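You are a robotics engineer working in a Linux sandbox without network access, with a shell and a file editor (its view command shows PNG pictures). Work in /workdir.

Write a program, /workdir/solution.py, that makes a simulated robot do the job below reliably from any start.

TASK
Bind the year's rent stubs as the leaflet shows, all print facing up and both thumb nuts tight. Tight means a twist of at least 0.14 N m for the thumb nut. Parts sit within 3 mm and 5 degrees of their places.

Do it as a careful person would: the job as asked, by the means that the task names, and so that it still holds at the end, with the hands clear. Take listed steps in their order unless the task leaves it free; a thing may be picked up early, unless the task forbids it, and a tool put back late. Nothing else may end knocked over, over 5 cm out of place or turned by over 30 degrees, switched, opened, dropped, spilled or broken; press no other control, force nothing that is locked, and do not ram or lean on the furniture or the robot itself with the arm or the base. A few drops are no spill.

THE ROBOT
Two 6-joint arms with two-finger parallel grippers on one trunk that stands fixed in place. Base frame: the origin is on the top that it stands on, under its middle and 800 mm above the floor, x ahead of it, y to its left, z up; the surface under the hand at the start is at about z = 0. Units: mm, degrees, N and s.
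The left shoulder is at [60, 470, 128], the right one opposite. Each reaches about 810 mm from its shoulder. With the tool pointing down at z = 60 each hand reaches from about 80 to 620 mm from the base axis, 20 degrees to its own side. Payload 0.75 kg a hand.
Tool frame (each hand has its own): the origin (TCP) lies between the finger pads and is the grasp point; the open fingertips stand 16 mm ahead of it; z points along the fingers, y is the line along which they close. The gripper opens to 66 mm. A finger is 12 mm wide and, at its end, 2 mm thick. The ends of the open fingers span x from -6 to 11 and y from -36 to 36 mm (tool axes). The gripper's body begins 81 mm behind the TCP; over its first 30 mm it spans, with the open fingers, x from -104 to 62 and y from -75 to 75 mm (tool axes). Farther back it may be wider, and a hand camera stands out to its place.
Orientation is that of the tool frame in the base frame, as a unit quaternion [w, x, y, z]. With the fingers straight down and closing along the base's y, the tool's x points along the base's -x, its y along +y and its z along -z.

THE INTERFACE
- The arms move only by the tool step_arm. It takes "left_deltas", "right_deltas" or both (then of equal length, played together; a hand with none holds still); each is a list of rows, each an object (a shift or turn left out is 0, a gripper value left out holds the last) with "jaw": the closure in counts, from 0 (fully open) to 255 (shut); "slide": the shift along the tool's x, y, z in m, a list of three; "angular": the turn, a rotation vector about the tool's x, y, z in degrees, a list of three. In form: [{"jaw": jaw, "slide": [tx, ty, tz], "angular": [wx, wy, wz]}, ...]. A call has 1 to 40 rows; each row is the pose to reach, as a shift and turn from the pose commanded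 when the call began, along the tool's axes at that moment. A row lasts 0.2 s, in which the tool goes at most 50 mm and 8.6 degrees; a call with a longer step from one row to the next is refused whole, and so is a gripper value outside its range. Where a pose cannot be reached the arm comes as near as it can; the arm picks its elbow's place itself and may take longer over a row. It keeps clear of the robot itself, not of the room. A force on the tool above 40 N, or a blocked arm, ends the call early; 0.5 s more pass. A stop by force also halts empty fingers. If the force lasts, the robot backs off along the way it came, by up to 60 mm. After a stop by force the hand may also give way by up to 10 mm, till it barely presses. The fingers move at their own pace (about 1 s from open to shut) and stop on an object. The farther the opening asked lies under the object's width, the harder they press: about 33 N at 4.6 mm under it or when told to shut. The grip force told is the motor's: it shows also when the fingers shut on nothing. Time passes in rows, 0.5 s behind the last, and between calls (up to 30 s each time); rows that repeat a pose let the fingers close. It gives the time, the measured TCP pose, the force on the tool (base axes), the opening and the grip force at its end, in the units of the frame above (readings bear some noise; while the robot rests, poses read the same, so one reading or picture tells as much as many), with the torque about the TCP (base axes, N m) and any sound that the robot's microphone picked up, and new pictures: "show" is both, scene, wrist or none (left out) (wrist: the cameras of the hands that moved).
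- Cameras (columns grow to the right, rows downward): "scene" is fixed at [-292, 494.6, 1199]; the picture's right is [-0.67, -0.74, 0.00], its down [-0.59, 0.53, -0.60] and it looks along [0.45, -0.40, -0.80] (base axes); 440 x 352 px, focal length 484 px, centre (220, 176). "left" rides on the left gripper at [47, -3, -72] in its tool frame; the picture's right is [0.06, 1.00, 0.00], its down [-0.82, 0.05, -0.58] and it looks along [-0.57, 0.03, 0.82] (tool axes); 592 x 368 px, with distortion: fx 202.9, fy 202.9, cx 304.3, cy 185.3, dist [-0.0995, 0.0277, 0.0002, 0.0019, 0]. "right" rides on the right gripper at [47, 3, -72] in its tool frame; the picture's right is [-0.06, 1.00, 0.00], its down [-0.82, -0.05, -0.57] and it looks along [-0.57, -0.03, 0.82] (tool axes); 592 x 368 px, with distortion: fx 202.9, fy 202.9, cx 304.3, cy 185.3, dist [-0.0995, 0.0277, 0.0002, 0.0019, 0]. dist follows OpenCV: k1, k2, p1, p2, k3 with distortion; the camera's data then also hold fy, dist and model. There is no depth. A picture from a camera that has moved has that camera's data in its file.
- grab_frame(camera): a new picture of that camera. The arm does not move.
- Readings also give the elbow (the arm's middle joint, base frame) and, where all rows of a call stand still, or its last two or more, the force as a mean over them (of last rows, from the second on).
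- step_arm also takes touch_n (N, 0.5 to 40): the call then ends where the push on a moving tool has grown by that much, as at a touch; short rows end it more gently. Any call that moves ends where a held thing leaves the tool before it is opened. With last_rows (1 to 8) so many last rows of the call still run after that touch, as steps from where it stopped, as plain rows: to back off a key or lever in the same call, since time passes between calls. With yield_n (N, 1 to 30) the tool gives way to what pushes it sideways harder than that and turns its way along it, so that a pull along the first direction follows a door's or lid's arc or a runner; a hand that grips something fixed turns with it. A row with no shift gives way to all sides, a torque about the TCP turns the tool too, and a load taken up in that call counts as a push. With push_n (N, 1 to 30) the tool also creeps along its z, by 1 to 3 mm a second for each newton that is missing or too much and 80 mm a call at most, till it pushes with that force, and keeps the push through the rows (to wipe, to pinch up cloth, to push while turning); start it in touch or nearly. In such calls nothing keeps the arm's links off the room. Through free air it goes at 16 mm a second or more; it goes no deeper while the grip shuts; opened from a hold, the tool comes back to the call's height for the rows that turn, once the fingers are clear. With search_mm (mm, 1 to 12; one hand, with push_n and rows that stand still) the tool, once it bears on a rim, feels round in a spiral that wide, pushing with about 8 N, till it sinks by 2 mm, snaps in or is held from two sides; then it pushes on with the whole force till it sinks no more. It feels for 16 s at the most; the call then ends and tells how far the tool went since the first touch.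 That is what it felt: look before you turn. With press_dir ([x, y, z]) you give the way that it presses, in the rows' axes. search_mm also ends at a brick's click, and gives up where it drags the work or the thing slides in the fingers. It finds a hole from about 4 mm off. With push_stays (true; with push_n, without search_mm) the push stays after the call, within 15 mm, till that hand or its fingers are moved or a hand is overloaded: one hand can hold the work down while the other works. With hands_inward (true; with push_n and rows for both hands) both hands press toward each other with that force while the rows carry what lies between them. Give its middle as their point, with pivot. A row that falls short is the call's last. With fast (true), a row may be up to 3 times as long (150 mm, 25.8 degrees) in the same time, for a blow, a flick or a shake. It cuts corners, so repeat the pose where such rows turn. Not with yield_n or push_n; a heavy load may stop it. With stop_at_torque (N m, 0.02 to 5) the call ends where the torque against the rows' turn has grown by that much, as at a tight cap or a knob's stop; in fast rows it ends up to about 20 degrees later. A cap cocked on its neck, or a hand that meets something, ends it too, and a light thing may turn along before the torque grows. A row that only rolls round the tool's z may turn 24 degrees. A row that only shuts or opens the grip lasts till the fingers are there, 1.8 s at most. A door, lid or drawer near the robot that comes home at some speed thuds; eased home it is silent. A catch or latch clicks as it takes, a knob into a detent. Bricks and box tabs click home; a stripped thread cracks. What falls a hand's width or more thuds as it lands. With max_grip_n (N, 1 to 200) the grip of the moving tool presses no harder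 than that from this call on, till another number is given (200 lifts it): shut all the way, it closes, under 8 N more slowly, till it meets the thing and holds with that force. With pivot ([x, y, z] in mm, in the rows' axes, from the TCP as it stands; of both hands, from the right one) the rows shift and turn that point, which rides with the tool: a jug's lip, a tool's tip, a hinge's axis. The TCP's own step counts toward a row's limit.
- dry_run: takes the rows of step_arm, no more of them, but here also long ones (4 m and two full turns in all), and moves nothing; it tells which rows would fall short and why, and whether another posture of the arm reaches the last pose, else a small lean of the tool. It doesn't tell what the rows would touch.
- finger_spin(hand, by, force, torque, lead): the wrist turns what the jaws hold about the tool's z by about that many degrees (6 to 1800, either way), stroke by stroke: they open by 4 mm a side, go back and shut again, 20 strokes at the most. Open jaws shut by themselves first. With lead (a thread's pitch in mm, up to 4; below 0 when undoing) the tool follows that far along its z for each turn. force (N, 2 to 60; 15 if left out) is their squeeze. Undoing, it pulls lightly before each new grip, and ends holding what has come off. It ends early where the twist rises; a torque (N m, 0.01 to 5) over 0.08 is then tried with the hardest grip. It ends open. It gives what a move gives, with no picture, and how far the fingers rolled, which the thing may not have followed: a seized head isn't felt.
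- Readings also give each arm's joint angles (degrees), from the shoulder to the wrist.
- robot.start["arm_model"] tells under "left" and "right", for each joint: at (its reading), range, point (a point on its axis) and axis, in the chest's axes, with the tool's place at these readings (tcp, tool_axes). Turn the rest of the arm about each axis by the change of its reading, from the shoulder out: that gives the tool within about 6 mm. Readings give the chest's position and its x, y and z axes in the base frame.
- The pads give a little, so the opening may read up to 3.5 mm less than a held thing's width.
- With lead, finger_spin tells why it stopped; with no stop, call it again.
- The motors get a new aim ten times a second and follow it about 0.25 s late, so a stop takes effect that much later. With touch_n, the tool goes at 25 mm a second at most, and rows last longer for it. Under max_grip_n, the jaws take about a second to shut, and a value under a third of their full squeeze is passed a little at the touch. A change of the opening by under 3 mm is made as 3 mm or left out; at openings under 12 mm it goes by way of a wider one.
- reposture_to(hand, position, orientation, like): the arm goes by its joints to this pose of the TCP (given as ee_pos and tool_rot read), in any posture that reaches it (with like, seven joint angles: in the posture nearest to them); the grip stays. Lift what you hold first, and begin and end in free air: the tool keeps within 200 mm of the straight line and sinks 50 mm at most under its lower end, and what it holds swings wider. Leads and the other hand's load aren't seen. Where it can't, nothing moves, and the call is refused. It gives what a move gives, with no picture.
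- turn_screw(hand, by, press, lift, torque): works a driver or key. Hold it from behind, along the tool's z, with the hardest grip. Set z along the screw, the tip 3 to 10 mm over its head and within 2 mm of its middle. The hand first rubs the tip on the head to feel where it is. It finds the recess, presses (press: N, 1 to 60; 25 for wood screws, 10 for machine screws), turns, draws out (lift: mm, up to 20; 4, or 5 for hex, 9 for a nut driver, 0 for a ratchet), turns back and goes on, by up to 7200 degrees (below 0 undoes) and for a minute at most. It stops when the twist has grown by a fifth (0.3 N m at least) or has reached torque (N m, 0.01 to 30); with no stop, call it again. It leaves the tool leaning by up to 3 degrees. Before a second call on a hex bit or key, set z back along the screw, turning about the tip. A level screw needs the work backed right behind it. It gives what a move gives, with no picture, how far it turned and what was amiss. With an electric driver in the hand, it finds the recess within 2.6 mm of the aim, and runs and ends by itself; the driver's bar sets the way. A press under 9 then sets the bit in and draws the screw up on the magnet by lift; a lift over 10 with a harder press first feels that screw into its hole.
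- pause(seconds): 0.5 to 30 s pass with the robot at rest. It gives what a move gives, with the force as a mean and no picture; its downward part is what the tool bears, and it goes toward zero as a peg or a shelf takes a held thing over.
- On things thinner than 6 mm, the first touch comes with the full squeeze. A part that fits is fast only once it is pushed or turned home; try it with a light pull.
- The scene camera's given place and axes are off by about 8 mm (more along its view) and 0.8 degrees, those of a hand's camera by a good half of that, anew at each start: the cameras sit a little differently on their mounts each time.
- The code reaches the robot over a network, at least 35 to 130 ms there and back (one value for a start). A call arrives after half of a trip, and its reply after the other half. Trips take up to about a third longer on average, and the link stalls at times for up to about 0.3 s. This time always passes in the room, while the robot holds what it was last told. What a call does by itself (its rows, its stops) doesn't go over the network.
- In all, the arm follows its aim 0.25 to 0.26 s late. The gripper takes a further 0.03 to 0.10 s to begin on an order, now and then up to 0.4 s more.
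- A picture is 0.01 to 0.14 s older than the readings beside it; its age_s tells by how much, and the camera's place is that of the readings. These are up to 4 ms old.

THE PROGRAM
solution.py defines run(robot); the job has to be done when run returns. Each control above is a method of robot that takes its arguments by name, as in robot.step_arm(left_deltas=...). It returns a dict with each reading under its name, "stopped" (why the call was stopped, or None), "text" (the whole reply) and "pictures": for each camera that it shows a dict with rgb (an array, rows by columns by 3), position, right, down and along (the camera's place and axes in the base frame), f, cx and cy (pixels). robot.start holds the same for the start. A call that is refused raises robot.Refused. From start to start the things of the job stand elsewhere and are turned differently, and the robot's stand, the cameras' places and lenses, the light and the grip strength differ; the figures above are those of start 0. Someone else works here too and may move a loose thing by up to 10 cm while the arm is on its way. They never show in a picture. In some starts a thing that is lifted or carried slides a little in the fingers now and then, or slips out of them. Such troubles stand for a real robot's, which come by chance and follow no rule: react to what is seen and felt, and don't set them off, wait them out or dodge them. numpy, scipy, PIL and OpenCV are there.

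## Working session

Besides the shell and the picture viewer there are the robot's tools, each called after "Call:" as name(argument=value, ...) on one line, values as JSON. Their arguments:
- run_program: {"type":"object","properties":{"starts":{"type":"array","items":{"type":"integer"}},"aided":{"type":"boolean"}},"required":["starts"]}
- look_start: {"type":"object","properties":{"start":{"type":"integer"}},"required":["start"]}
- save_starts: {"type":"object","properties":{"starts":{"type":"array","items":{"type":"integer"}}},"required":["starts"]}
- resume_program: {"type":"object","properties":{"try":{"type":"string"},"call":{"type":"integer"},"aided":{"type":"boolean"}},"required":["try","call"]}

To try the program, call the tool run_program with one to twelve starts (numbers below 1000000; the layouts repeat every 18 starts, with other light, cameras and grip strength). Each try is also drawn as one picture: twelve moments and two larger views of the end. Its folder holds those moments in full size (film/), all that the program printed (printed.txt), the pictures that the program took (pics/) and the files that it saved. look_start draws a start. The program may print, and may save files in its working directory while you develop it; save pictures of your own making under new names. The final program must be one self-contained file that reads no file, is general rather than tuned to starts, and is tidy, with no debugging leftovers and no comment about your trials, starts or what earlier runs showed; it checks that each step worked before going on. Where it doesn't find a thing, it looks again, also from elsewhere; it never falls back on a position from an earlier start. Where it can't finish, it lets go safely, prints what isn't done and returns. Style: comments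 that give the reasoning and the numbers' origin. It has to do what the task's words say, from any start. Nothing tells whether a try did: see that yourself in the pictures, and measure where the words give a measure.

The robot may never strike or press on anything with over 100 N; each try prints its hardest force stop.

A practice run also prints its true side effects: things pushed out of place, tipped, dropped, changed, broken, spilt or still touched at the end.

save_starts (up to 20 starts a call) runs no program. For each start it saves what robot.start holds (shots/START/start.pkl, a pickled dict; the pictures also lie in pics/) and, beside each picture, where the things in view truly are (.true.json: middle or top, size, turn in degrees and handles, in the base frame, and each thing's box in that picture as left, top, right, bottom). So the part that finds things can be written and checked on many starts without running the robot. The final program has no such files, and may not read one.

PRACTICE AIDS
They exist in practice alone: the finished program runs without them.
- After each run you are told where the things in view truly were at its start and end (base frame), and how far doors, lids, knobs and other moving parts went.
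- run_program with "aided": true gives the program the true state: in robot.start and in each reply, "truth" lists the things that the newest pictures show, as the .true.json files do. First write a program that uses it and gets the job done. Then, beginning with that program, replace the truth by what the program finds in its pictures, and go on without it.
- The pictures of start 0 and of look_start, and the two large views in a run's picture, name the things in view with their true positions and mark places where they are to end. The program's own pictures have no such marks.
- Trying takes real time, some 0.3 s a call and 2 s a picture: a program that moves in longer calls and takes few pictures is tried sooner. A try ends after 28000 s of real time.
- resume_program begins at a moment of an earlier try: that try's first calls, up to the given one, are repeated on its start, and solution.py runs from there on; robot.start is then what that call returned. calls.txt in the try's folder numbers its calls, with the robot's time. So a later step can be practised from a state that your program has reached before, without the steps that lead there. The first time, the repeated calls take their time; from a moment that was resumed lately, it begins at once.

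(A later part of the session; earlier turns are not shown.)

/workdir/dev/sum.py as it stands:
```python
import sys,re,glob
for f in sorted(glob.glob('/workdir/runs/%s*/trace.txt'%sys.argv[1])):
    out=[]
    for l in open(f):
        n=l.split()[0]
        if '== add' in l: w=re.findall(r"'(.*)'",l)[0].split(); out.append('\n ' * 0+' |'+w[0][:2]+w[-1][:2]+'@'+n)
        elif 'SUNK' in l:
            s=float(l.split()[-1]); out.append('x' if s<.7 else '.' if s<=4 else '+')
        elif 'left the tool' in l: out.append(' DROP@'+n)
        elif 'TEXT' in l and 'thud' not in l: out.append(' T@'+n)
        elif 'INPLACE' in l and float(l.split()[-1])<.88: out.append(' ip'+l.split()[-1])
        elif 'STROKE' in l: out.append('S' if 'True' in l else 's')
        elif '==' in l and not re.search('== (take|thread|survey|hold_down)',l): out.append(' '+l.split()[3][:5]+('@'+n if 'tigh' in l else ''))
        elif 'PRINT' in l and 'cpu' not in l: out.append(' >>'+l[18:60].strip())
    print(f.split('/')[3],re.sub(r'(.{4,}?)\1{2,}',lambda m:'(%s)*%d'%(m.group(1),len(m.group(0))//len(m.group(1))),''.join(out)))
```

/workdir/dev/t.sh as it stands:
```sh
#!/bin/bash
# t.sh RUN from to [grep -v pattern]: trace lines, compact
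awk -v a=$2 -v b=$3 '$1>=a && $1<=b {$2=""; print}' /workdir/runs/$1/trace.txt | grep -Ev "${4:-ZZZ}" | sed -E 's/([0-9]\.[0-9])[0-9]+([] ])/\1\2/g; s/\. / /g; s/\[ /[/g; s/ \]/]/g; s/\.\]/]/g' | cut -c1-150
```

View /tmp/m.png

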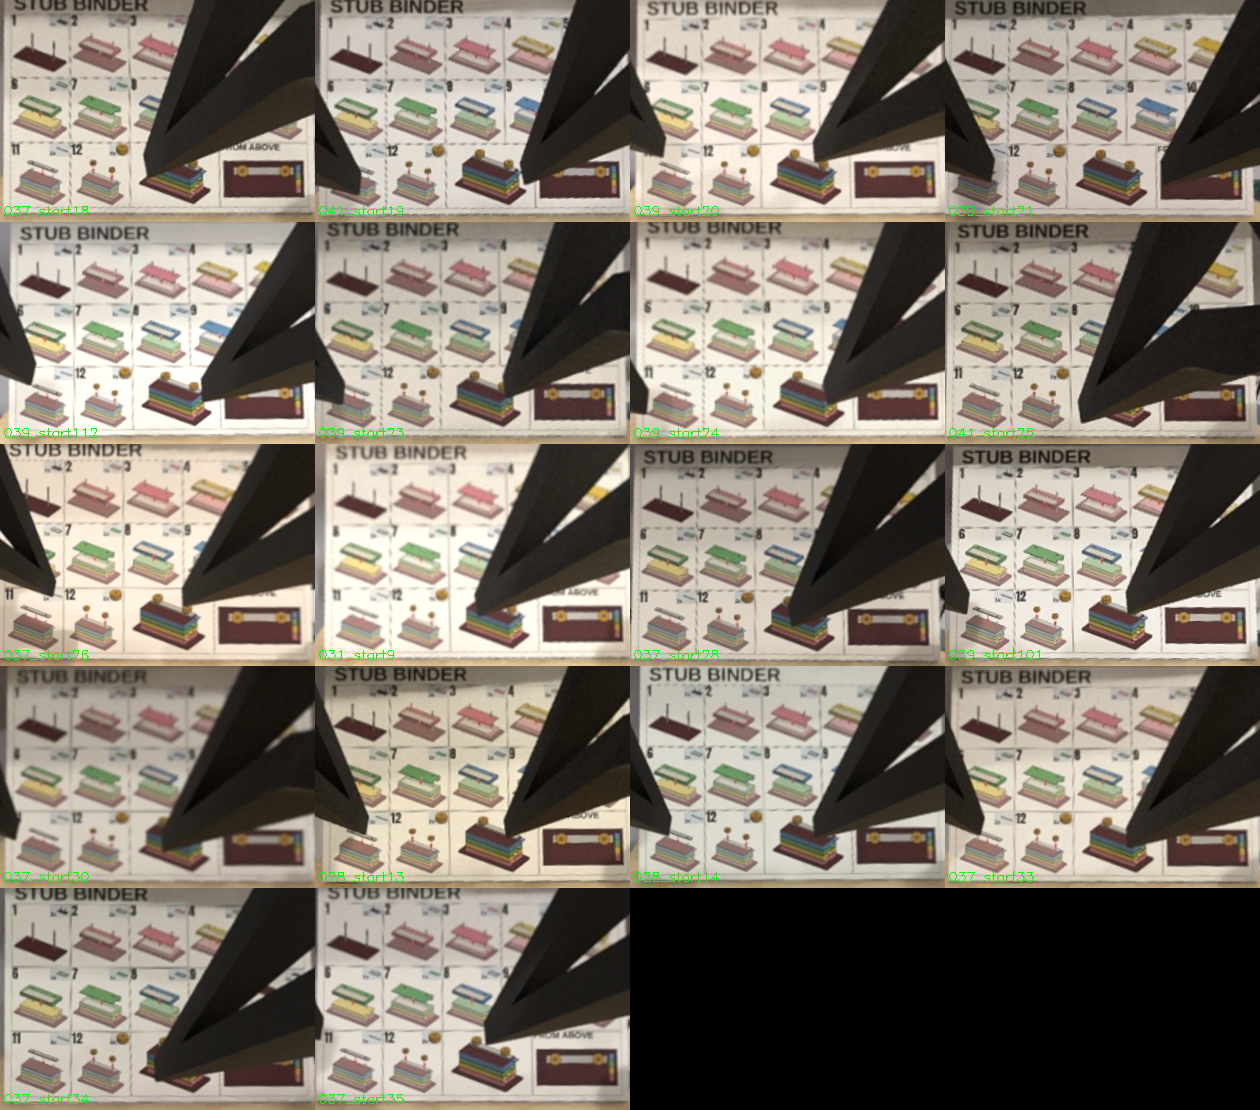

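Call:
run_program(starts=[27,31,32,36,44,48,51,53])

```text
start 27: the program ran to its end; ended at 878 s after 560 calls; force stops 0; side effects: none; picture: runs/042_start27/film.png
truly, at the start (base frame, mm): binder back middle [309.0, -13.0, 37.0], turned -34.0 degrees; stub block middle [431.0, 287.0, 14.0], turned -94.0 degrees; divider middle [398.0, -362.0, 16.0], turned -97.0 degrees; stub block middle [340.0, 156.0, 14.0], turned -94.0 degrees; divider middle [332.0, -217.0, 16.0], turned -97.0 degrees; stub block middle [422.0, 151.0, 14.0], turned -94.0 degrees; divider middle [415.0, -227.0, 16.0], turned -97.0 degrees; stub block middle [348.0, 292.0, 14.0], turned -94.0 degrees; divider middle [316.0, -352.0, 16.0], turned -97.0 degrees; binder cover middle [250.0, -203.0, 17.0], turned -97.0 degrees; clamp bar middle [265.0, 297.0, 17.0], turned -94.0 degrees; thumb nut middle [259.0, 197.0, 15.0], turned -94.0 degrees; thumb nut middle [275.0, 128.0, 15.0], turned -121.0 degrees; stub board middle [344.0, 222.0, 8.0], turned -94.0 degrees; divider board middle [324.0, -282.0, 8.0], turned -97.0 degrees; binder leaflet middle [621.0, -12.0, 268.0], turned -94.0 degrees
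truly, at the end (base frame, mm): binder back middle [207.0, -18.0, 37.0], turned -96.0 degrees; stub block middle [207.0, -19.0, 11.0], turned -96.0 degrees; divider middle [207.0, -22.0, 18.0], turned -96.0 degrees; stub block middle [207.0, -18.0, 24.0], turned -96.0 degrees; divider middle [206.0, -22.0, 30.0], turned -96.0 degrees; stub block middle [206.0, -17.0, 36.0], turned -96.0 degrees; divider middle [206.0, -22.0, 42.0], turned -96.0 degrees; stub block middle [207.0, -18.0, 49.0], turned -96.0 degrees; divider middle [207.0, -21.0, 55.0], turned -96.0 degrees; binder cover middle [208.0, -17.0, 57.0], turned -96.0 degrees; clamp bar middle [222.0, -18.0, 61.0], turned -97.0 degrees; thumb nut middle [218.0, -59.0, 70.0], turned 153.0 degrees; thumb nut middle [226.0, 21.0, 70.0], turned 114.0 degrees; divider board middle [324.0, -282.0, 8.0], turned -97.0 degrees; stub board middle [342.0, 222.0, 8.0], turned -93.0 degrees; top left bench drawer middle [263.0, 334.0, -148.0], slid to 0.0 (shut 0.0, open 450.0)
truly, parts that move: postage label printer print button slides from 0 (shut) to 2 (open) mm: -0 at the start, -0 to -0 on the way, -0 at the end; punch waste drawer slides from 0 (shut) to 120 (open) mm: 0 at the start, 0 to 0 on the way, 0 at the end; top left bench drawer slides from 0 (shut) to 450 (open) mm: 0 at the start, 0 to 0 on the way, 0 at the end
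The stubs are bound and both thumb nuts are tight.
cpu 36

start 31: the program ran to its end; ended at 840 s after 541 calls; force stops 0; side effects: none; picture: runs/042_start31/film.png
truly, at the start (base frame, mm): binder back middle [251.0, -20.0, 37.0], turned -76.0 degrees; stub block middle [296.0, 315.0, 14.0], turned -82.0 degrees; divider middle [371.0, -332.0, 16.0], turned -86.0 degrees; stub block middle [233.0, 169.0, 14.0], turned -82.0 degrees; divider middle [279.0, -202.0, 16.0], turned -86.0 degrees; stub block middle [316.0, 181.0, 14.0], turned -82.0 degrees; divider middle [361.0, -196.0, 16.0], turned -86.0 degrees; stub block middle [214.0, 303.0, 14.0], turned -82.0 degrees; divider middle [288.0, -338.0, 16.0], turned -86.0 degrees; binder cover middle [196.0, -203.0, 17.0], turned -86.0 degrees; clamp bar middle [132.0, 291.0, 17.0], turned -82.0 degrees; thumb nut middle [163.0, 210.0, 15.0], turned 135.0 degrees; thumb nut middle [154.0, 138.0, 15.0], turned -82.0 degrees; binder leaflet middle [569.0, 57.0, 268.0], turned -89.0 degrees; leaflet riser middle [551.0, 57.0, 68.0], turned -89.0 degrees; stub board middle [224.0, 234.0, 8.0], turned -82.0 degrees
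truly, at the end (base frame, mm): binder back middle [194.0, -21.0, 37.0], turned -86.0 degrees; stub block middle [193.0, -21.0, 11.0], turned -86.0 degrees; divider middle [195.0, -26.0, 18.0], turned -86.0 degrees; stub block middle [194.0, -21.0, 24.0], turned -86.0 degrees; divider middle [194.0, -25.0, 30.0], turned -86.0 degrees; stub block middle [193.0, -20.0, 36.0], turned -86.0 degrees; divider middle [194.0, -26.0, 42.0], turned -86.0 degrees; stub block middle [194.0, -21.0, 49.0], turned -86.0 degrees; divider middle [195.0, -25.0, 55.0], turned -85.0 degrees; binder cover middle [194.0, -21.0, 57.0], turned -85.0 degrees; clamp bar middle [209.0, -19.0, 61.0], turned -85.0 degrees; thumb nut middle [206.0, 20.0, 70.0], turned 83.0 degrees; thumb nut middle [212.0, -60.0, 70.0], turned -160.0 degrees; stub board middle [224.0, 234.0, 8.0], turned -82.0 degrees; divider board middle [283.0, -267.0, 8.0], turned -86.0 degrees; punch waste drawer middle [425.0, 488.0, 12.0], slid to 0.0 (shut 0.0, open 120.0)
truly, parts that move: punch lever turns from 0 (shut) to 60 (open) degrees: -0 at the start, -0 to -0 on the way, -0 at the end; postage label printer print button slides from 0 (shut) to 2 (open) mm: -0 at the start, -0 to -0 on the way, -0 at the end; punch waste drawer slides from 0 (shut) to 120 (open) mm: 0 at the start, 0 to 0 on the way, 0 at the end
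The stubs are bound and both thumb nuts are tight.
cpu 35

start 32: the program ran to its end; ended at 1144 s after 670 calls; force stops 0; side effects: none; picture: runs/042_start32/film.png
truly, at the start (base frame, mm): binder back middle [334.0, 11.0, 37.0], turned 49.0 degrees; stub block middle [351.0, 329.0, 14.0], turned -81.0 degrees; divider middle [454.0, -307.0, 16.0], turned -80.0 degrees; stub block middle [290.0, 182.0, 14.0], turned -81.0 degrees; divider middle [349.0, -187.0, 16.0], turned -80.0 degrees; stub block middle [372.0, 195.0, 14.0], turned -81.0 degrees; divider middle [431.0, -173.0, 16.0], turned -80.0 degrees; stub block middle [269.0, 316.0, 14.0], turned -81.0 degrees; divider middle [372.0, -321.0, 16.0], turned -80.0 degrees; binder cover middle [266.0, -196.0, 17.0], turned -80.0 degrees; clamp bar middle [187.0, 303.0, 17.0], turned -81.0 degrees; thumb nut middle [203.0, 204.0, 15.0], turned -81.0 degrees; thumb nut middle [216.0, 166.0, 15.0], turned -2.0 degrees; stub board middle [280.0, 247.0, 8.0], turned -81.0 degrees; divider board middle [360.0, -251.0, 8.0], turned -80.0 degrees; binder leaflet middle [580.0, 46.0, 268.0], turned -80.0 degrees
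truly, at the end (base frame, mm): binder back middle [182.0, -19.0, 37.0], turned -96.0 degrees; stub block middle [181.0, -18.0, 11.0], turned -96.0 degrees; divider middle [182.0, -23.0, 17.0], turned -96.0 degrees; stub block middle [182.0, -19.0, 24.0], turned -96.0 degrees; divider middle [181.0, -23.0, 30.0], turned -96.0 degrees; stub block middle [182.0, -19.0, 36.0], turned -96.0 degrees; divider middle [181.0, -23.0, 42.0], turned -96.0 degrees; stub block middle [183.0, -19.0, 49.0], turned -96.0 degrees; divider middle [181.0, -23.0, 55.0], turned -96.0 degrees; binder cover middle [182.0, -19.0, 57.0], turned -96.0 degrees; clamp bar middle [197.0, -20.0, 61.0], turned -96.0 degrees; thumb nut middle [192.0, -60.0, 70.0], turned 160.0 degrees; thumb nut middle [201.0, 19.0, 70.0], turned -133.0 degrees; stub board middle [280.0, 247.0, 8.0], turned -81.0 degrees; divider board middle [360.0, -251.0, 8.0], turned -80.0 degrees; receipt pad middle [357.0, -564.0, 3.0], turned -78.0 degrees
truly, parts that move: punch waste drawer slides from 0 (shut) to 120 (open) mm: 0 at the start, 0 to 0 on the way, 0 at the end; postage label printer print button slides from 0 (shut) to 2 (open) mm: -0 at the start, -0 to -0 on the way, -0 at the end
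The stubs are bound and both thumb nuts are tight.
cpu 40

start 36: the program ran to its end; ended at 883 s after 560 calls; force stops 0; side effects: none; picture: runs/042_start36/film.png
truly, at the start (base frame, mm): binder back middle [264.0, -3.0, 37.0], turned -99.0 degrees; stub block middle [391.0, 313.0, 14.0], turned -89.0 degrees; divider middle [358.0, -339.0, 16.0], turned -96.0 degrees; stub block middle [309.0, 176.0, 14.0], turned -89.0 degrees; divider middle [290.0, -195.0, 16.0], turned -96.0 degrees; stub block middle [392.0, 177.0, 14.0], turned -89.0 degrees; divider middle [373.0, -204.0, 16.0], turned -96.0 degrees; stub block middle [308.0, 312.0, 14.0], turned -89.0 degrees; divider middle [276.0, -330.0, 16.0], turned -96.0 degrees; binder cover middle [208.0, -181.0, 17.0], turned -96.0 degrees; clamp bar middle [225.0, 312.0, 17.0], turned -89.0 degrees; thumb nut middle [223.0, 225.0, 15.0], turned 172.0 degrees; thumb nut middle [226.0, 157.0, 15.0], turned -89.0 degrees; divider board middle [283.0, -260.0, 8.0], turned -96.0 degrees; stub board middle [308.0, 242.0, 8.0], turned -89.0 degrees; binder leaflet middle [631.0, -6.0, 268.0], turned -89.0 degrees
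truly, at the end (base frame, mm): binder back middle [192.0, -8.0, 37.0], turned -96.0 degrees; stub block middle [192.0, -9.0, 11.0], turned -95.0 degrees; divider middle [192.0, -13.0, 18.0], turned -96.0 degrees; stub block middle [192.0, -9.0, 24.0], turned -96.0 degrees; divider middle [192.0, -12.0, 30.0], turned -95.0 degrees; stub block middle [192.0, -8.0, 36.0], turned -96.0 degrees; divider middle [192.0, -12.0, 42.0], turned -96.0 degrees; stub block middle [192.0, -9.0, 49.0], turned -96.0 degrees; divider middle [192.0, -13.0, 55.0], turned -96.0 degrees; binder cover middle [193.0, -8.0, 57.0], turned -95.0 degrees; clamp bar middle [208.0, -9.0, 61.0], turned -95.0 degrees; thumb nut middle [211.0, 30.0, 70.0], turned 52.0 degrees; thumb nut middle [203.0, -50.0, 70.0], turned 170.0 degrees; divider board middle [283.0, -260.0, 8.0], turned -96.0 degrees; stub board middle [308.0, 242.0, 8.0], turned -89.0 degrees; receipt pad middle [265.0, -571.0, 3.0], turned -86.0 degrees
truly, parts that move: punch waste drawer slides from 0 (shut) to 120 (open) mm: 0 at the start, 0 to 0 on the way, 0 at the end; postage label printer print button slides from 0 (shut) to 2 (open) mm: -0 at the start, -0 to -0 on the way, -0 at the end
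The stubs are bound and both thumb nuts are tight.
cpu 37

start 44: the program ran to its end; ended at 1119 s after 707 calls; force stops 0; side effects: none; picture: runs/042_start44/film.png
truly, at the start (base frame, mm): binder back middle [232.0, -30.0, 37.0], turned -159.0 degrees; stub block middle [273.0, 318.0, 14.0], turned -76.0 degrees; divider middle [426.0, -304.0, 16.0], turned -68.0 degrees; stub block middle [227.0, 166.0, 14.0], turned -76.0 degrees; divider middle [299.0, -208.0, 16.0], turned -68.0 degrees; stub block middle [307.0, 187.0, 14.0], turned -76.0 degrees; divider middle [376.0, -177.0, 16.0], turned -68.0 degrees; stub block middle [193.0, 298.0, 14.0], turned -76.0 degrees; divider middle [349.0, -335.0, 16.0], turned -68.0 degrees; binder cover middle [220.0, -235.0, 17.0], turned -68.0 degrees; clamp bar middle [112.0, 277.0, 17.0], turned -76.0 degrees; thumb nut middle [137.0, 180.0, 15.0], turned -76.0 degrees; thumb nut middle [151.0, 127.0, 15.0], turned -76.0 degrees; binder leaflet middle [547.0, 85.0, 268.0], turned -74.0 degrees; divider board middle [323.0, -269.0, 8.0], turned -68.0 degrees; leaflet riser middle [529.0, 80.0, 68.0], turned -74.0 degrees
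truly, at the end (base frame, mm): binder back middle [198.0, -32.0, 37.0], turned -75.0 degrees; stub block middle [197.0, -32.0, 11.0], turned -75.0 degrees; divider middle [199.0, -37.0, 18.0], turned -75.0 degrees; stub block middle [198.0, -31.0, 24.0], turned -75.0 degrees; divider middle [198.0, -37.0, 30.0], turned -75.0 degrees; stub block middle [198.0, -32.0, 36.0], turned -75.0 degrees; divider middle [198.0, -37.0, 42.0], turned -75.0 degrees; stub block middle [198.0, -31.0, 49.0], turned -75.0 degrees; divider middle [198.0, -37.0, 55.0], turned -75.0 degrees; binder cover middle [198.0, -31.0, 57.0], turned -75.0 degrees; clamp bar middle [212.0, -27.0, 61.0], turned -75.0 degrees; thumb nut middle [222.0, -67.0, 70.0], turned 171.0 degrees; thumb nut middle [202.0, 11.0, 70.0], turned 169.0 degrees; stub board middle [215.0, 229.0, 8.0], turned -77.0 degrees; divider board middle [320.0, -270.0, 8.0], turned -69.0 degrees; punch waste drawer middle [384.0, 503.0, 12.0], slid to 0.0 (shut 0.0, open 120.0)
truly, parts that move: postage label printer print button slides from 0 (shut) to 2 (open) mm: -0 at the start, -0 to -0 on the way, -0 at the end; punch waste drawer slides from 0 (shut) to 120 (open) mm: 0 at the start, 0 to 0 on the way, 0 at the end
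The stubs are bound and both thumb nuts are tight.
cpu 39

start 48: the program ran to its end; ended at 949 s after 579 calls; force stops 0; side effects: none; picture: runs/042_start48/film.png
truly, at the start (base frame, mm): binder back middle [296.0, -22.0, 37.0], turned -96.0 degrees; stub block middle [345.0, 306.0, 14.0], turned -83.0 degrees; divider middle [417.0, -321.0, 16.0], turned -79.0 degrees; stub block middle [278.0, 161.0, 14.0], turned -83.0 degrees; divider middle [309.0, -204.0, 16.0], turned -79.0 degrees; stub block middle [361.0, 171.0, 14.0], turned -83.0 degrees; divider middle [390.0, -187.0, 16.0], turned -79.0 degrees; stub block middle [262.0, 297.0, 14.0], turned -83.0 degrees; divider middle [336.0, -337.0, 16.0], turned -79.0 degrees; binder cover middle [227.0, -216.0, 17.0], turned -79.0 degrees; clamp bar middle [180.0, 287.0, 17.0], turned -83.0 degrees; thumb nut middle [192.0, 187.0, 15.0], turned -83.0 degrees; thumb nut middle [216.0, 136.0, 15.0], turned -79.0 degrees; divider board middle [322.0, -268.0, 8.0], turned -79.0 degrees; binder leaflet middle [617.0, 33.0, 268.0], turned -81.0 degrees; stub board middle [271.0, 227.0, 8.0], turned -83.0 degrees
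truly, at the end (base frame, mm): binder back middle [194.0, -33.0, 37.0], turned -84.0 degrees; stub block middle [194.0, -34.0, 11.0], turned -84.0 degrees; divider middle [194.0, -37.0, 18.0], turned -85.0 degrees; stub block middle [195.0, -34.0, 24.0], turned -84.0 degrees; divider middle [195.0, -37.0, 30.0], turned -85.0 degrees; stub block middle [194.0, -32.0, 36.0], turned -84.0 degrees; divider middle [195.0, -38.0, 42.0], turned -84.0 degrees; stub block middle [194.0, -32.0, 49.0], turned -84.0 degrees; divider middle [194.0, -37.0, 55.0], turned -84.0 degrees; binder cover middle [195.0, -33.0, 57.0], turned -85.0 degrees; clamp bar middle [209.0, -31.0, 61.0], turned -84.0 degrees; thumb nut middle [205.0, 8.0, 70.0], turned -177.0 degrees; thumb nut middle [213.0, -71.0, 70.0], turned 166.0 degrees; stub board middle [271.0, 227.0, 8.0], turned -83.0 degrees; divider board middle [322.0, -268.0, 8.0], turned -79.0 degrees; top left bench drawer middle [171.0, 323.0, -148.0], slid to 0.0 (shut 0.0, open 450.0)
truly, parts that move: postage label printer print button slides from 0 (shut) to 2 (open) mm: -0 at the start, -0 to -0 on the way, -0 at the end; punch lever turns from 0 (shut) to 60 (open) degrees: -0 at the start, -0 to -0 on the way, -0 at the end; punch waste drawer slides from 0 (shut) to 120 (open) mm: 0 at the start, 0 to 0 on the way, 0 at the end; top left bench drawer slides from 0 (shut) to 450 (open) mm: 0 at the start, 0 to 0 on the way, 0 at the end
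The stubs are bound and both thumb nuts are tight.
cpu 35

start 51: the program ran to its end; ended at 969 s after 600 calls; force stops 0; side effects: none; picture: runs/042_start51/film.png
truly, at the start (base frame, mm): binder back middle [263.0, -6.0, 37.0], turned -79.0 degrees; stub block middle [316.0, 325.0, 14.0], turned -80.0 degrees; divider middle [404.0, -312.0, 16.0], turned -84.0 degrees; stub block middle [257.0, 177.0, 14.0], turned -80.0 degrees; divider middle [308.0, -185.0, 16.0], turned -84.0 degrees; stub block middle [339.0, 191.0, 14.0], turned -80.0 degrees; divider middle [391.0, -177.0, 16.0], turned -84.0 degrees; stub block middle [234.0, 311.0, 14.0], turned -80.0 degrees; divider middle [322.0, -321.0, 16.0], turned -84.0 degrees; binder cover middle [225.0, -189.0, 17.0], turned -84.0 degrees; clamp bar middle [152.0, 297.0, 17.0], turned -80.0 degrees; thumb nut middle [169.0, 198.0, 15.0], turned -80.0 degrees; thumb nut middle [178.0, 144.0, 15.0], turned -80.0 degrees; binder leaflet middle [581.0, 52.0, 268.0], turned -85.0 degrees; leaflet riser middle [562.0, 50.0, 68.0], turned -85.0 degrees; stub board middle [246.0, 242.0, 8.0], turned -80.0 degrees
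truly, at the end (base frame, mm): binder back middle [197.0, -15.0, 37.0], turned -85.0 degrees; stub block middle [197.0, -16.0, 11.0], turned -85.0 degrees; divider middle [197.0, -20.0, 18.0], turned -85.0 degrees; stub block middle [196.0, -15.0, 24.0], turned -85.0 degrees; divider middle [197.0, -20.0, 30.0], turned -85.0 degrees; stub block middle [196.0, -15.0, 36.0], turned -85.0 degrees; divider middle [197.0, -20.0, 42.0], turned -86.0 degrees; stub block middle [196.0, -14.0, 49.0], turned -85.0 degrees; divider middle [197.0, -20.0, 55.0], turned -85.0 degrees; binder cover middle [197.0, -15.0, 57.0], turned -85.0 degrees; clamp bar middle [211.0, -15.0, 61.0], turned -85.0 degrees; thumb nut middle [215.0, -54.0, 70.0], turned 179.0 degrees; thumb nut middle [208.0, 26.0, 70.0], turned 163.0 degrees; stub board middle [246.0, 242.0, 8.0], turned -80.0 degrees; divider board middle [315.0, -251.0, 8.0], turned -84.0 degrees; receipt pad middle [331.0, -568.0, 3.0], turned -77.0 degrees
truly, parts that move: punch waste drawer slides from 0 (shut) to 120 (open) mm: 0 at the start, 0 to 0 on the way, 0 at the end; postage label printer print button slides from 0 (shut) to 2 (open) mm: -0 at the start, -0 to -0 on the way, -0 at the end
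The stubs are bound and both thumb nuts are tight.
cpu 39

start 53: the program ran to its end; ended at 965 s after 607 calls; force stops 0; side effects: none; picture: runs/042_start53/film.png
truly, at the start (base frame, mm): binder back middle [279.0, 20.0, 37.0], turned -160.0 degrees; stub block middle [362.0, 331.0, 14.0], turned -88.0 degrees; divider middle [399.0, -296.0, 16.0], turned -82.0 degrees; stub block middle [285.0, 191.0, 14.0], turned -88.0 degrees; divider middle [298.0, -173.0, 16.0], turned -82.0 degrees; stub block middle [368.0, 195.0, 14.0], turned -88.0 degrees; divider middle [380.0, -162.0, 16.0], turned -82.0 degrees; stub block middle [280.0, 327.0, 14.0], turned -88.0 degrees; divider middle [317.0, -308.0, 16.0], turned -82.0 degrees; binder cover middle [215.0, -181.0, 17.0], turned -82.0 degrees; clamp bar middle [197.0, 324.0, 17.0], turned -88.0 degrees; thumb nut middle [226.0, 226.0, 15.0], turned 172.0 degrees; thumb nut middle [225.0, 163.0, 15.0], turned -99.0 degrees; divider board middle [307.0, -238.0, 8.0], turned -82.0 degrees; stub board middle [283.0, 257.0, 8.0], turned -88.0 degrees; binder leaflet middle [583.0, 18.0, 268.0], turned -87.0 degrees
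truly, at the end (base frame, mm): binder back middle [202.0, 3.0, 37.0], turned -85.0 degrees; stub block middle [201.0, 4.0, 11.0], turned -85.0 degrees; divider middle [202.0, -1.0, 18.0], turned -86.0 degrees; stub block middle [202.0, 4.0, 24.0], turned -86.0 degrees; divider middle [202.0, -2.0, 30.0], turned -86.0 degrees; stub block middle [202.0, 3.0, 36.0], turned -86.0 degrees; divider middle [203.0, 0.0, 42.0], turned -85.0 degrees; stub block middle [202.0, 3.0, 49.0], turned -86.0 degrees; divider middle [203.0, -2.0, 55.0], turned -86.0 degrees; binder cover middle [203.0, 3.0, 57.0], turned -85.0 degrees; clamp bar middle [218.0, 4.0, 60.0], turned -85.0 degrees; thumb nut middle [214.0, 44.0, 69.0], turned -5.0 degrees; thumb nut middle [220.0, -35.0, 69.0], turned 111.0 degrees; stub board middle [282.0, 257.0, 8.0], turned -88.0 degrees; divider board middle [307.0, -238.0, 8.0], turned -82.0 degrees; receipt pad middle [265.0, -557.0, 3.0], turned -85.0 degrees
truly, parts that move: postage label printer print button slides from 0 (shut) to 2 (open) mm: -0 at the start, -0 to -0 on the way, -0 at the end; punch waste drawer slides from 0 (shut) to 120 (open) mm: 0 at the start, 0 to 0 on the way, 0 at the end; top left bench drawer slides from 0 (shut) to 450 (open) mm: 0 at the start, 0 to 0 on the way, 0 at the end
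The stubs are bound and both thumb nuts are tight.
cpu 38
```

```bash
cd /workdir; ls runs | tail -9; python dev/sum.py 042; cat dev/tw.py; python dev/tw.py 042
```

```text
041_start25
042_start27
042_start31
042_start32
042_start36
042_start44
042_start48
042_start51
042_start53
042_start27  fetch sight sight |pibl@67 shift+ |pidi@99.+ |yebl@125.+ |yedi@151.+ |grbl@174 draw_ shift.+ |grdi@210 draw_ shift.+ |blbl@249+ |bldi@271.+ |coco@292.+ |clba@313 find.+ |rinu@337 find+ |lenu@359 find.+ tight@383ssssssS tight@464ssssssS tight@541S >>The stubs are bound and both thumb nuts ar
042_start31  fetch sight sight |pibl@67 shiftx.+ |pidi@110+ |yebl@132+ |yedi@156.+ |grbl@179. |grdi@202.+ |blbl@226.+ |bldi@251.+ |coco@274.+ |clba@297 find.+ |rinu@322 find.+ |lenu@348 find.+ tight@370ssssssS tight@446ssssssS tight@521S >>The stubs are bound and both thumb nuts ar
042_start32  fetch sight sight |pibl@67 shift.+ |pidi@101+ |yebl@124.+ |yedi@152+ |grbl@174 draw_ shift.+ |grdi@211 draw_ shift.+ |blbl@247+ |bldi@270+ |coco@289.+ rub1 |clba@319 find.+ rub1 |rinu@352 find...+ |lenu@384 findx..+ tight@426ssssssS tight@505sssssssS tight@584 DROP@643S >>The stubs are bound and both thumb nuts ar
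042_start36  fetch sight sight |pibl@67 shift.+ |pidi@101.+ |yebl@125.+ |yedi@150.+ |grbl@175+ |grdi@197+ |blbl@217+ |bldi@240.+ |coco@263.+ |clba@285 find.+ |rinu@311 find.+ |lenu@336 find.+ tight@361ssssssS tight@440sssssssS tight@523S >>The stubs are bound and both thumb nuts ar
042_start44  fetch sight sight |pibl@67 shift+ |pidi@104+ |yebl@132.+ |yedi@160+ |grbl@184 draw_ shift+ |grdi@222+ |blbl@242x.+ |bldi@274+ |coco@293.+ |clba@318 findxxxxxx put_b findxxx put_b findxx.+ |rinu@477 find+ |lenu@500 find.+ tight@524ssssssS tight@600sssssssS tight@686S >>The stubs are bound and both thumb nuts ar
042_start48  fetch sight sight |pibl@67 shift+ |pidi@103.+ |yebl@128+ |yedi@151+ |grbl@174+ |grdi@200.+ |blbl@222+ |bldi@244+ |coco@264x.+ |clba@292 find.+ |rinu@318 find.+ |lenu@341 find.+ tight@368ssssssS tight@449sssssssS tight@534 DROP@550S >>The stubs are bound and both thumb nuts ar
042_start51  fetch sight sight |pibl@68 shift.+ |pidi@115+ |yebl@138.+ |yedi@170.+ |grbl@195 DROP@206 ip0 find.+ |grdi@243 draw_ shift.+ |blbl@282.+ |bldi@306 DROP@317 |coco@323.+ |clba@346 find+ |rinu@373 find.+ |lenu@397 find.+ tight@421ssssssS tight@499sssssssS tight@579S >>The stubs are bound and both thumb nuts ar
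042_start53  fetch sight sight |pibl@73 shiftx+ |pidi@122+ |yebl@144+ |yedi@169+ |grbl@191 draw_ shift.+ |grdi@230+ |blbl@250+ |bldi@273. rub1 |coco@301.+ |clba@328 find.+ rub1 |rinu@363 find...+ |lenu@394 find.+ tight@421ssssssS tight@501sssssssS tight@584S >>The stubs are bound and both thumb nuts ar
import glob,re,sys,numpy as np,cv2
fs=sorted(glob.glob('/workdir/runs/%s*/trace.txt'%sys.argv[1])); cur=[]
for f in fs:
    seqs=[];ang=0;last=None
    for l in open(f):
        if '== tighten' in l:
            k=0 if 'right' in l else 1
            if len(seqs)<=k: seqs.append([])
            again=bool(seqs[k]); ang=seqs[k][-1][0] if again else 0
        m=re.search(r'roll (\S+) -> (\S+) twist (\S+) push (\S+) w (\S+)',l)
        if m:
            a,q,t,p,w=map(float,m.groups())
            if w<30: ang+=abs(q-last); seqs[k].append((ang,t,again))
            last=q
    for k,s in enumerate(seqs):
        s=np.array(s)
        if len(s)>12: s[:,1]-=s[:12,1].mean(); cur.append((f.split('/')[3][4:]+'RL'[k],s))
W,H=300,170; im=np.full((H*((len(cur)+3)//4),W*4,3),255,np.uint8)
for i,(n,s) in enumerate(cur):
    o=np.array([i%4*W,i//4*H]); P=lambda a,t:tuple((o+((a-1600)*.28+5,H-25-t*350)).astype(int).tolist())
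    for t in (0,.14): cv2.line(im,P(1600,t),P(2600,t),(190,190,190))
    for a in range(1600,2601,200): cv2.line(im,P(a,-.02),P(a,.35),(225,225,225))
    for a,t,g in s:
        if a>1600: cv2.circle(im,P(a,t),2,(0,0,255) if g else (0,0,0),-1)
    cv2.putText(im,n+' %d'%s[-1,0],P(1610,.33),0,.45,(0,0,0))
cv2.imwrite('/tmp/m.png',im)
```

View /tmp/m.png

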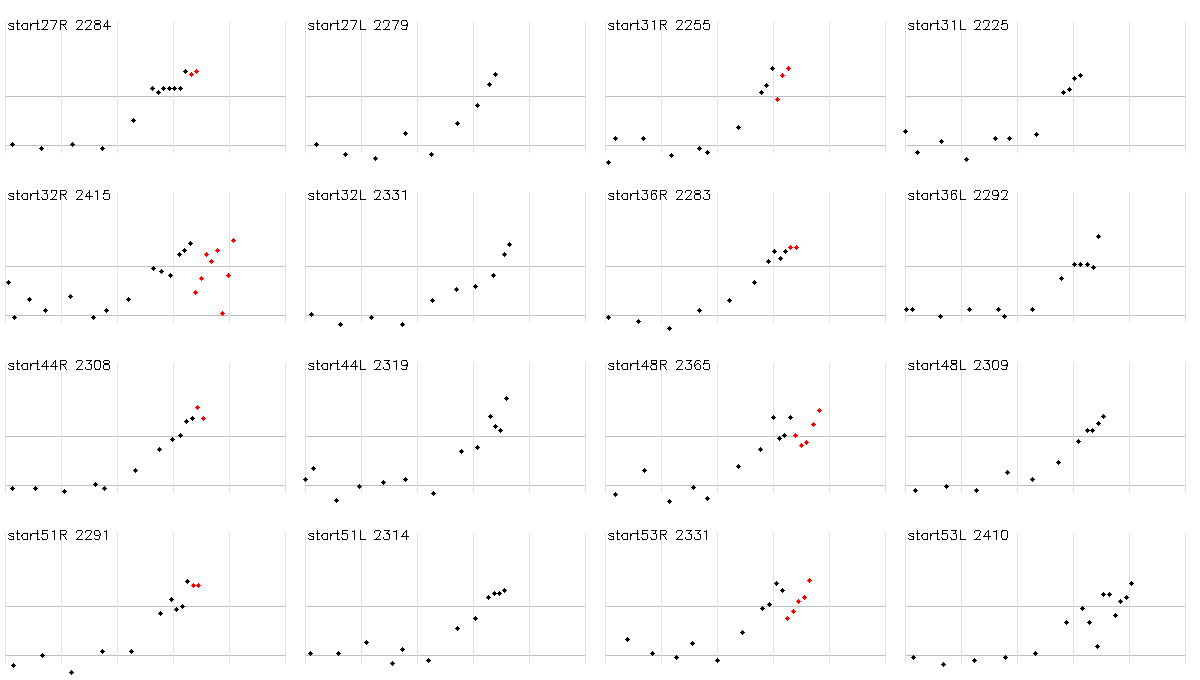

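```bash
cd /workdir && dev/t.sh 042_start44 320 345 "CHOICE|search"; dev/t.sh 042_start44 346 476 "CHOICE|search|move|==" | cut -c1-90 | head -64
```

```text
321  move l [320 200 220] err [-1.0 -1.1 0.2 -0.0 0.1 -0.0] F [-5.2, 4.6, -3.3] w 66.0
323  move l [250 40 220] err [0.5 2.1 0.8 -0.0 -0.2 0.0] F [-3.4, 9.8, -4.0] w 66.0
325  move l [260 340 220] err [-0.3 -0.0 3.0 -0.4 -0.2 -0.1] F [3.2, -3.9, 2.4] w 66.0
327  move l [140 160 220] err [2.2 0.1 0.3 -0.0 -0.0 0.2] F [-0.2, 5.3, -2.8] w 66.0
329  move l [114 286 72] err [1.1 -0.0 0.9 0.2 0 0.0] F [-0.2, -1.0, 2.1] w 66.0
330  SPOT v83 clamp bar True [115.7 277.4 19.4] yaw -76 tilt [0 -0] share 1.00
332  move l [116 277 40] err [-1.1 -0.3 0.1 0.1 0.1 0] F [0.8, 0.0, 2.7] w 24.0
333  move l [116 277 28] err [0.1 -0.1 -0.5 0.2 0.1 -0.1] F [-0.5, -0.8, 3.5] w 24.0
334  shut 13.2 18.4
335  move l [116 277 58] err [0.0 -1.3 1.2 -0.4 -0.2 0.0] F [0.8, -0.2, -4.6] w 13.2
336  v84 fit clamp bar z 50.8 d [-0.3 0.3 -0.6 0.1 -0.9 0.5] share 0.89
336  == thread ['left', 'clamp bar', <itertools.cycle object at 0x7f5e9d2b2500>]
337  move l [134 -6 113] err [0.4 1.2 -2.0 0.1 0.1 0.0] F [-0.1, 6.4, -0.1] w 13.2
338  v85 fit clamp bar z 101.9 d [-0.9 -0.0 -0.7 -0.0 -1.6 0.6] share 0.65
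338  v85 posts [-0.1 -0.3 0.2] [0.7 0.6]
339  move l [222 -34 93] err [-1.7 -0.7 0.5 -0.0 -0.0 -0.0] F [0.3, -0.8, 2.0] w 13.2
340  move l [222 -34 92] err [-1.8 -0.9 -0.1 -0.1 -0.0 -0.0] F [-0.5, -2.7, 1.8] w 13.2
341  move l [222 -34 92] err [-1.4 -0.5 -0.5 0.2 0.1 -0.0] F [-4.3, 11.9, -2.1] w 13.2
342  move l [222 -34 92] err [-0.6 -0.3 -1.4 0.2 0.0 -0.0] F [3.1, -12.1, -1.2] w 13.2
343  move l [222 -34 84] err [0.6 -0.2 2.7 0.0 0.1 -0.0] F [3.2, -10.6, -0.2] w 13.2
344  v86 fit clamp bar z 79.8 d [0.7 0.2 2.0 -0.0 2.4 -0.6] share 0.91
344  SUNK clamp bar -2.6
345  move l [221 -33 94] err [-0.2 0.1 -0.1 -0.0 0.0 -0.2] F [4.9, -13.0, 0.4] w 13.2
347  v87 fit clamp bar z 105.7 d [-0.4 -0.1 -1.6 0.1 -1.7 0.4] share 0.65
347  v87 posts [1.9 -0.5 0.2] [0.7 0.6]
352  v88 fit clamp bar z 77.6 d [0.4 0.1 1.6 0.0 1.7 -0.5] share 0.90
352  SUNK clamp bar 0.2
355  v89 fit clamp bar z 102.5 d [-0.2 -0.0 -1.2 0.1 -1.1 0.2] share 0.65
355  v89 posts [2.8 -0.2 0.3] [0.7 0.6]
360  v90 fit clamp bar z 79.7 d [0.1 -0.0 0.8 0.2 -0.6 -0.3] share 0.85
360  SUNK clamp bar -1.3
363  v91 fit clamp bar z 105.5 d [-1.1 -0.2 -1.7 0.1 -2.8 0.7] share 0.63
363  v91 posts [4.4 -0.1 0.2] [0.7 0.6]
368  v92 fit clamp bar z 79.2 d [1.0 0.2 2.1 0 -1.3 -0.6] share 0.85
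368  SUNK clamp bar -1.1
371  v93 fit clamp bar z 103.8 d [-0.9 -0.2 -2.0 0.2 -2.5 0.7] share 0.65
371  v93 fit clamp bar z 103.3 d [-1.1 -0.3 -2.5 0.3 -3.1 0.9] share 0.65
371  v93 posts [0.9 -0.2 0.4] [0.7 0.6]
378  v94 fit clamp bar z 79.4 d [0.8 0.1 2.0 -0.3 -1.0 -0.7] share 0.88
378  SUNK clamp bar -1.4
381  v95 fit clamp bar z 101.5 d [-0.0 0.0 -1.3 0.2 -1.6 0.5] share 0.56
381  v95 fit clamp bar z 100.6 d [2.6 -0.1 -2.7 0.2 -0.7 0.5] share 0.64
381  v95 posts [2.0 -1.6 0.2] [0.7 0.6]
387  v96 fit clamp bar z 79.0 d [0.2 0.2 0.9 -0.2 1.5 -0.5] share 0.66
387  v96 fit clamp bar z 80.2 d [-2.7 0.4 2.2 -0.1 0.1 -0.3] share 0.75
387  SUNK clamp bar -1.3
390  v97 fit clamp bar z 103.7 d [-1.1 -0.3 -0.9 0.1 -2.5 0.5] share 0.60
390  v97 posts [2.5 0.3 0.3] [0.7 0.6]
397  SPOT v99 clamp bar True [116.6 274.8 19.1] yaw -76 tilt [0 0] share 1.00
402  shut 13.2 18.9
404  v100 fit clamp bar z 51.1 d [-0 0.3 -0.4 0.1 -1.1 0.2] share 0.86
406  v101 fit clamp bar z 101.3 d [-0.8 -0.0 -1.3 0.1 -2.1 0.5] share 0.66
406  v101 posts [4 -1.4 0.1] [0.6 0.5]
410  v102 fit clamp bar z 79.6 d [0.6 0.0 2.4 0.2 -0.9 -0.6] share 0.72
410  SUNK clamp bar -1.4
413  v103 fit clamp bar z 102.5 d [-0.8 -0.2 -1.8 0.2 -2.7 0.7] share 0.65
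413  v103 posts [3.8 0.8 0.2] [0.7 0.6]
418  v104 fit clamp bar z 79.5 d [0.7 0.1 2.3 -0.0 -1.2 -0.7] share 0.88
418  SUNK clamp bar -1.6
421  v105 fit clamp bar z 102.6 d [-1.0 -0.0 -1.2 -0.0 -2.4 0.7] share 0.65
421  v105 fit clamp bar z 102.3 d [-1.2 -0.0 -1.5 -0.0 -2.8 0.7] share 0.65
421  v105 posts [1 -1.5 0.4] [0.7 0.6]
425  v106 fit clamp bar z 79.7 d [0.7 0.2 1.1 -0.0 -0.9 -0.4] share 0.71
425  SUNK clamp bar -1.6
428  v107 fit clamp bar z 101.7 d [-1.1 -0.1 -0.5 0.1 -2.0 0.5] share 0.61
428  v107 posts [1.1 0.8 0.2] [0.7 0.6]
435  SPOT v109 clamp bar True [124.0 275.1 19.8] yaw -79 tilt [0 0] share 1.00
439  shut 13.2 18.9
441  v110 fit clamp bar z 50.0 d [0.0 0.3 -1.5 0.3 -1.3 0.7] share 0.95
443  v111 fit clamp bar z 100.6 d [0.3 -0.1 -1.6 0.1 -1.5 0.4] share 0.72
443  v111 fit clamp bar z 101.0 d [0.6 -0.1 -1.2 0.1 -0.9 0.4] share 0.67
443  v111 posts [2.4 -0.5 0.2] [0.7 0.6]
450  v112 fit clamp bar z 79.8 d [-0.5 0.3 3 -0.0 0.4 -0.5] share 0.77
450  SUNK clamp bar -0.8
453  v113 fit clamp bar z 101.0 d [-0.8 -0.1 -1.0 0.0 -1.6 0.4] share 0.64
453  v113 posts [2.2 0.2 0.3] [0.6 0.6]
459  v114 fit clamp bar z 77.3 d [0.9 0.0 1.5 -0.1 2.0 -0.5] share 0.88
459  SUNK clamp bar 0.6
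462  v115 fit clamp bar z 101.4 d [-0.6 -0.0 -0.7 0.1 -1.3 0.3] share 0.62
462  v115 fit clamp bar z 101.0 d [-0.8 -0.1 -1.2 0.1 -1.8 0.5] share 0.61
462  v115 posts [3.0 -0.4 0.6] [0.7 0.6]
469  v116 fit clamp bar z 74.9 d [0.6 0 0.8 -0.1 1.4 -0.4] share 0.87
469  SUNK clamp bar 2.8
471  v117 fit clamp bar z 71.2 d [0.0 -0.0 0.0 -0.0 0.3 -0.0] share 0.86
471  SUNK clamp bar 7.5
476  v118 fit clamp bar z 64.5 d [-0.8 0.1 1.1 0.0 -0.7 0.3] share 0.99
476  INPLACE clamp bar 1
```

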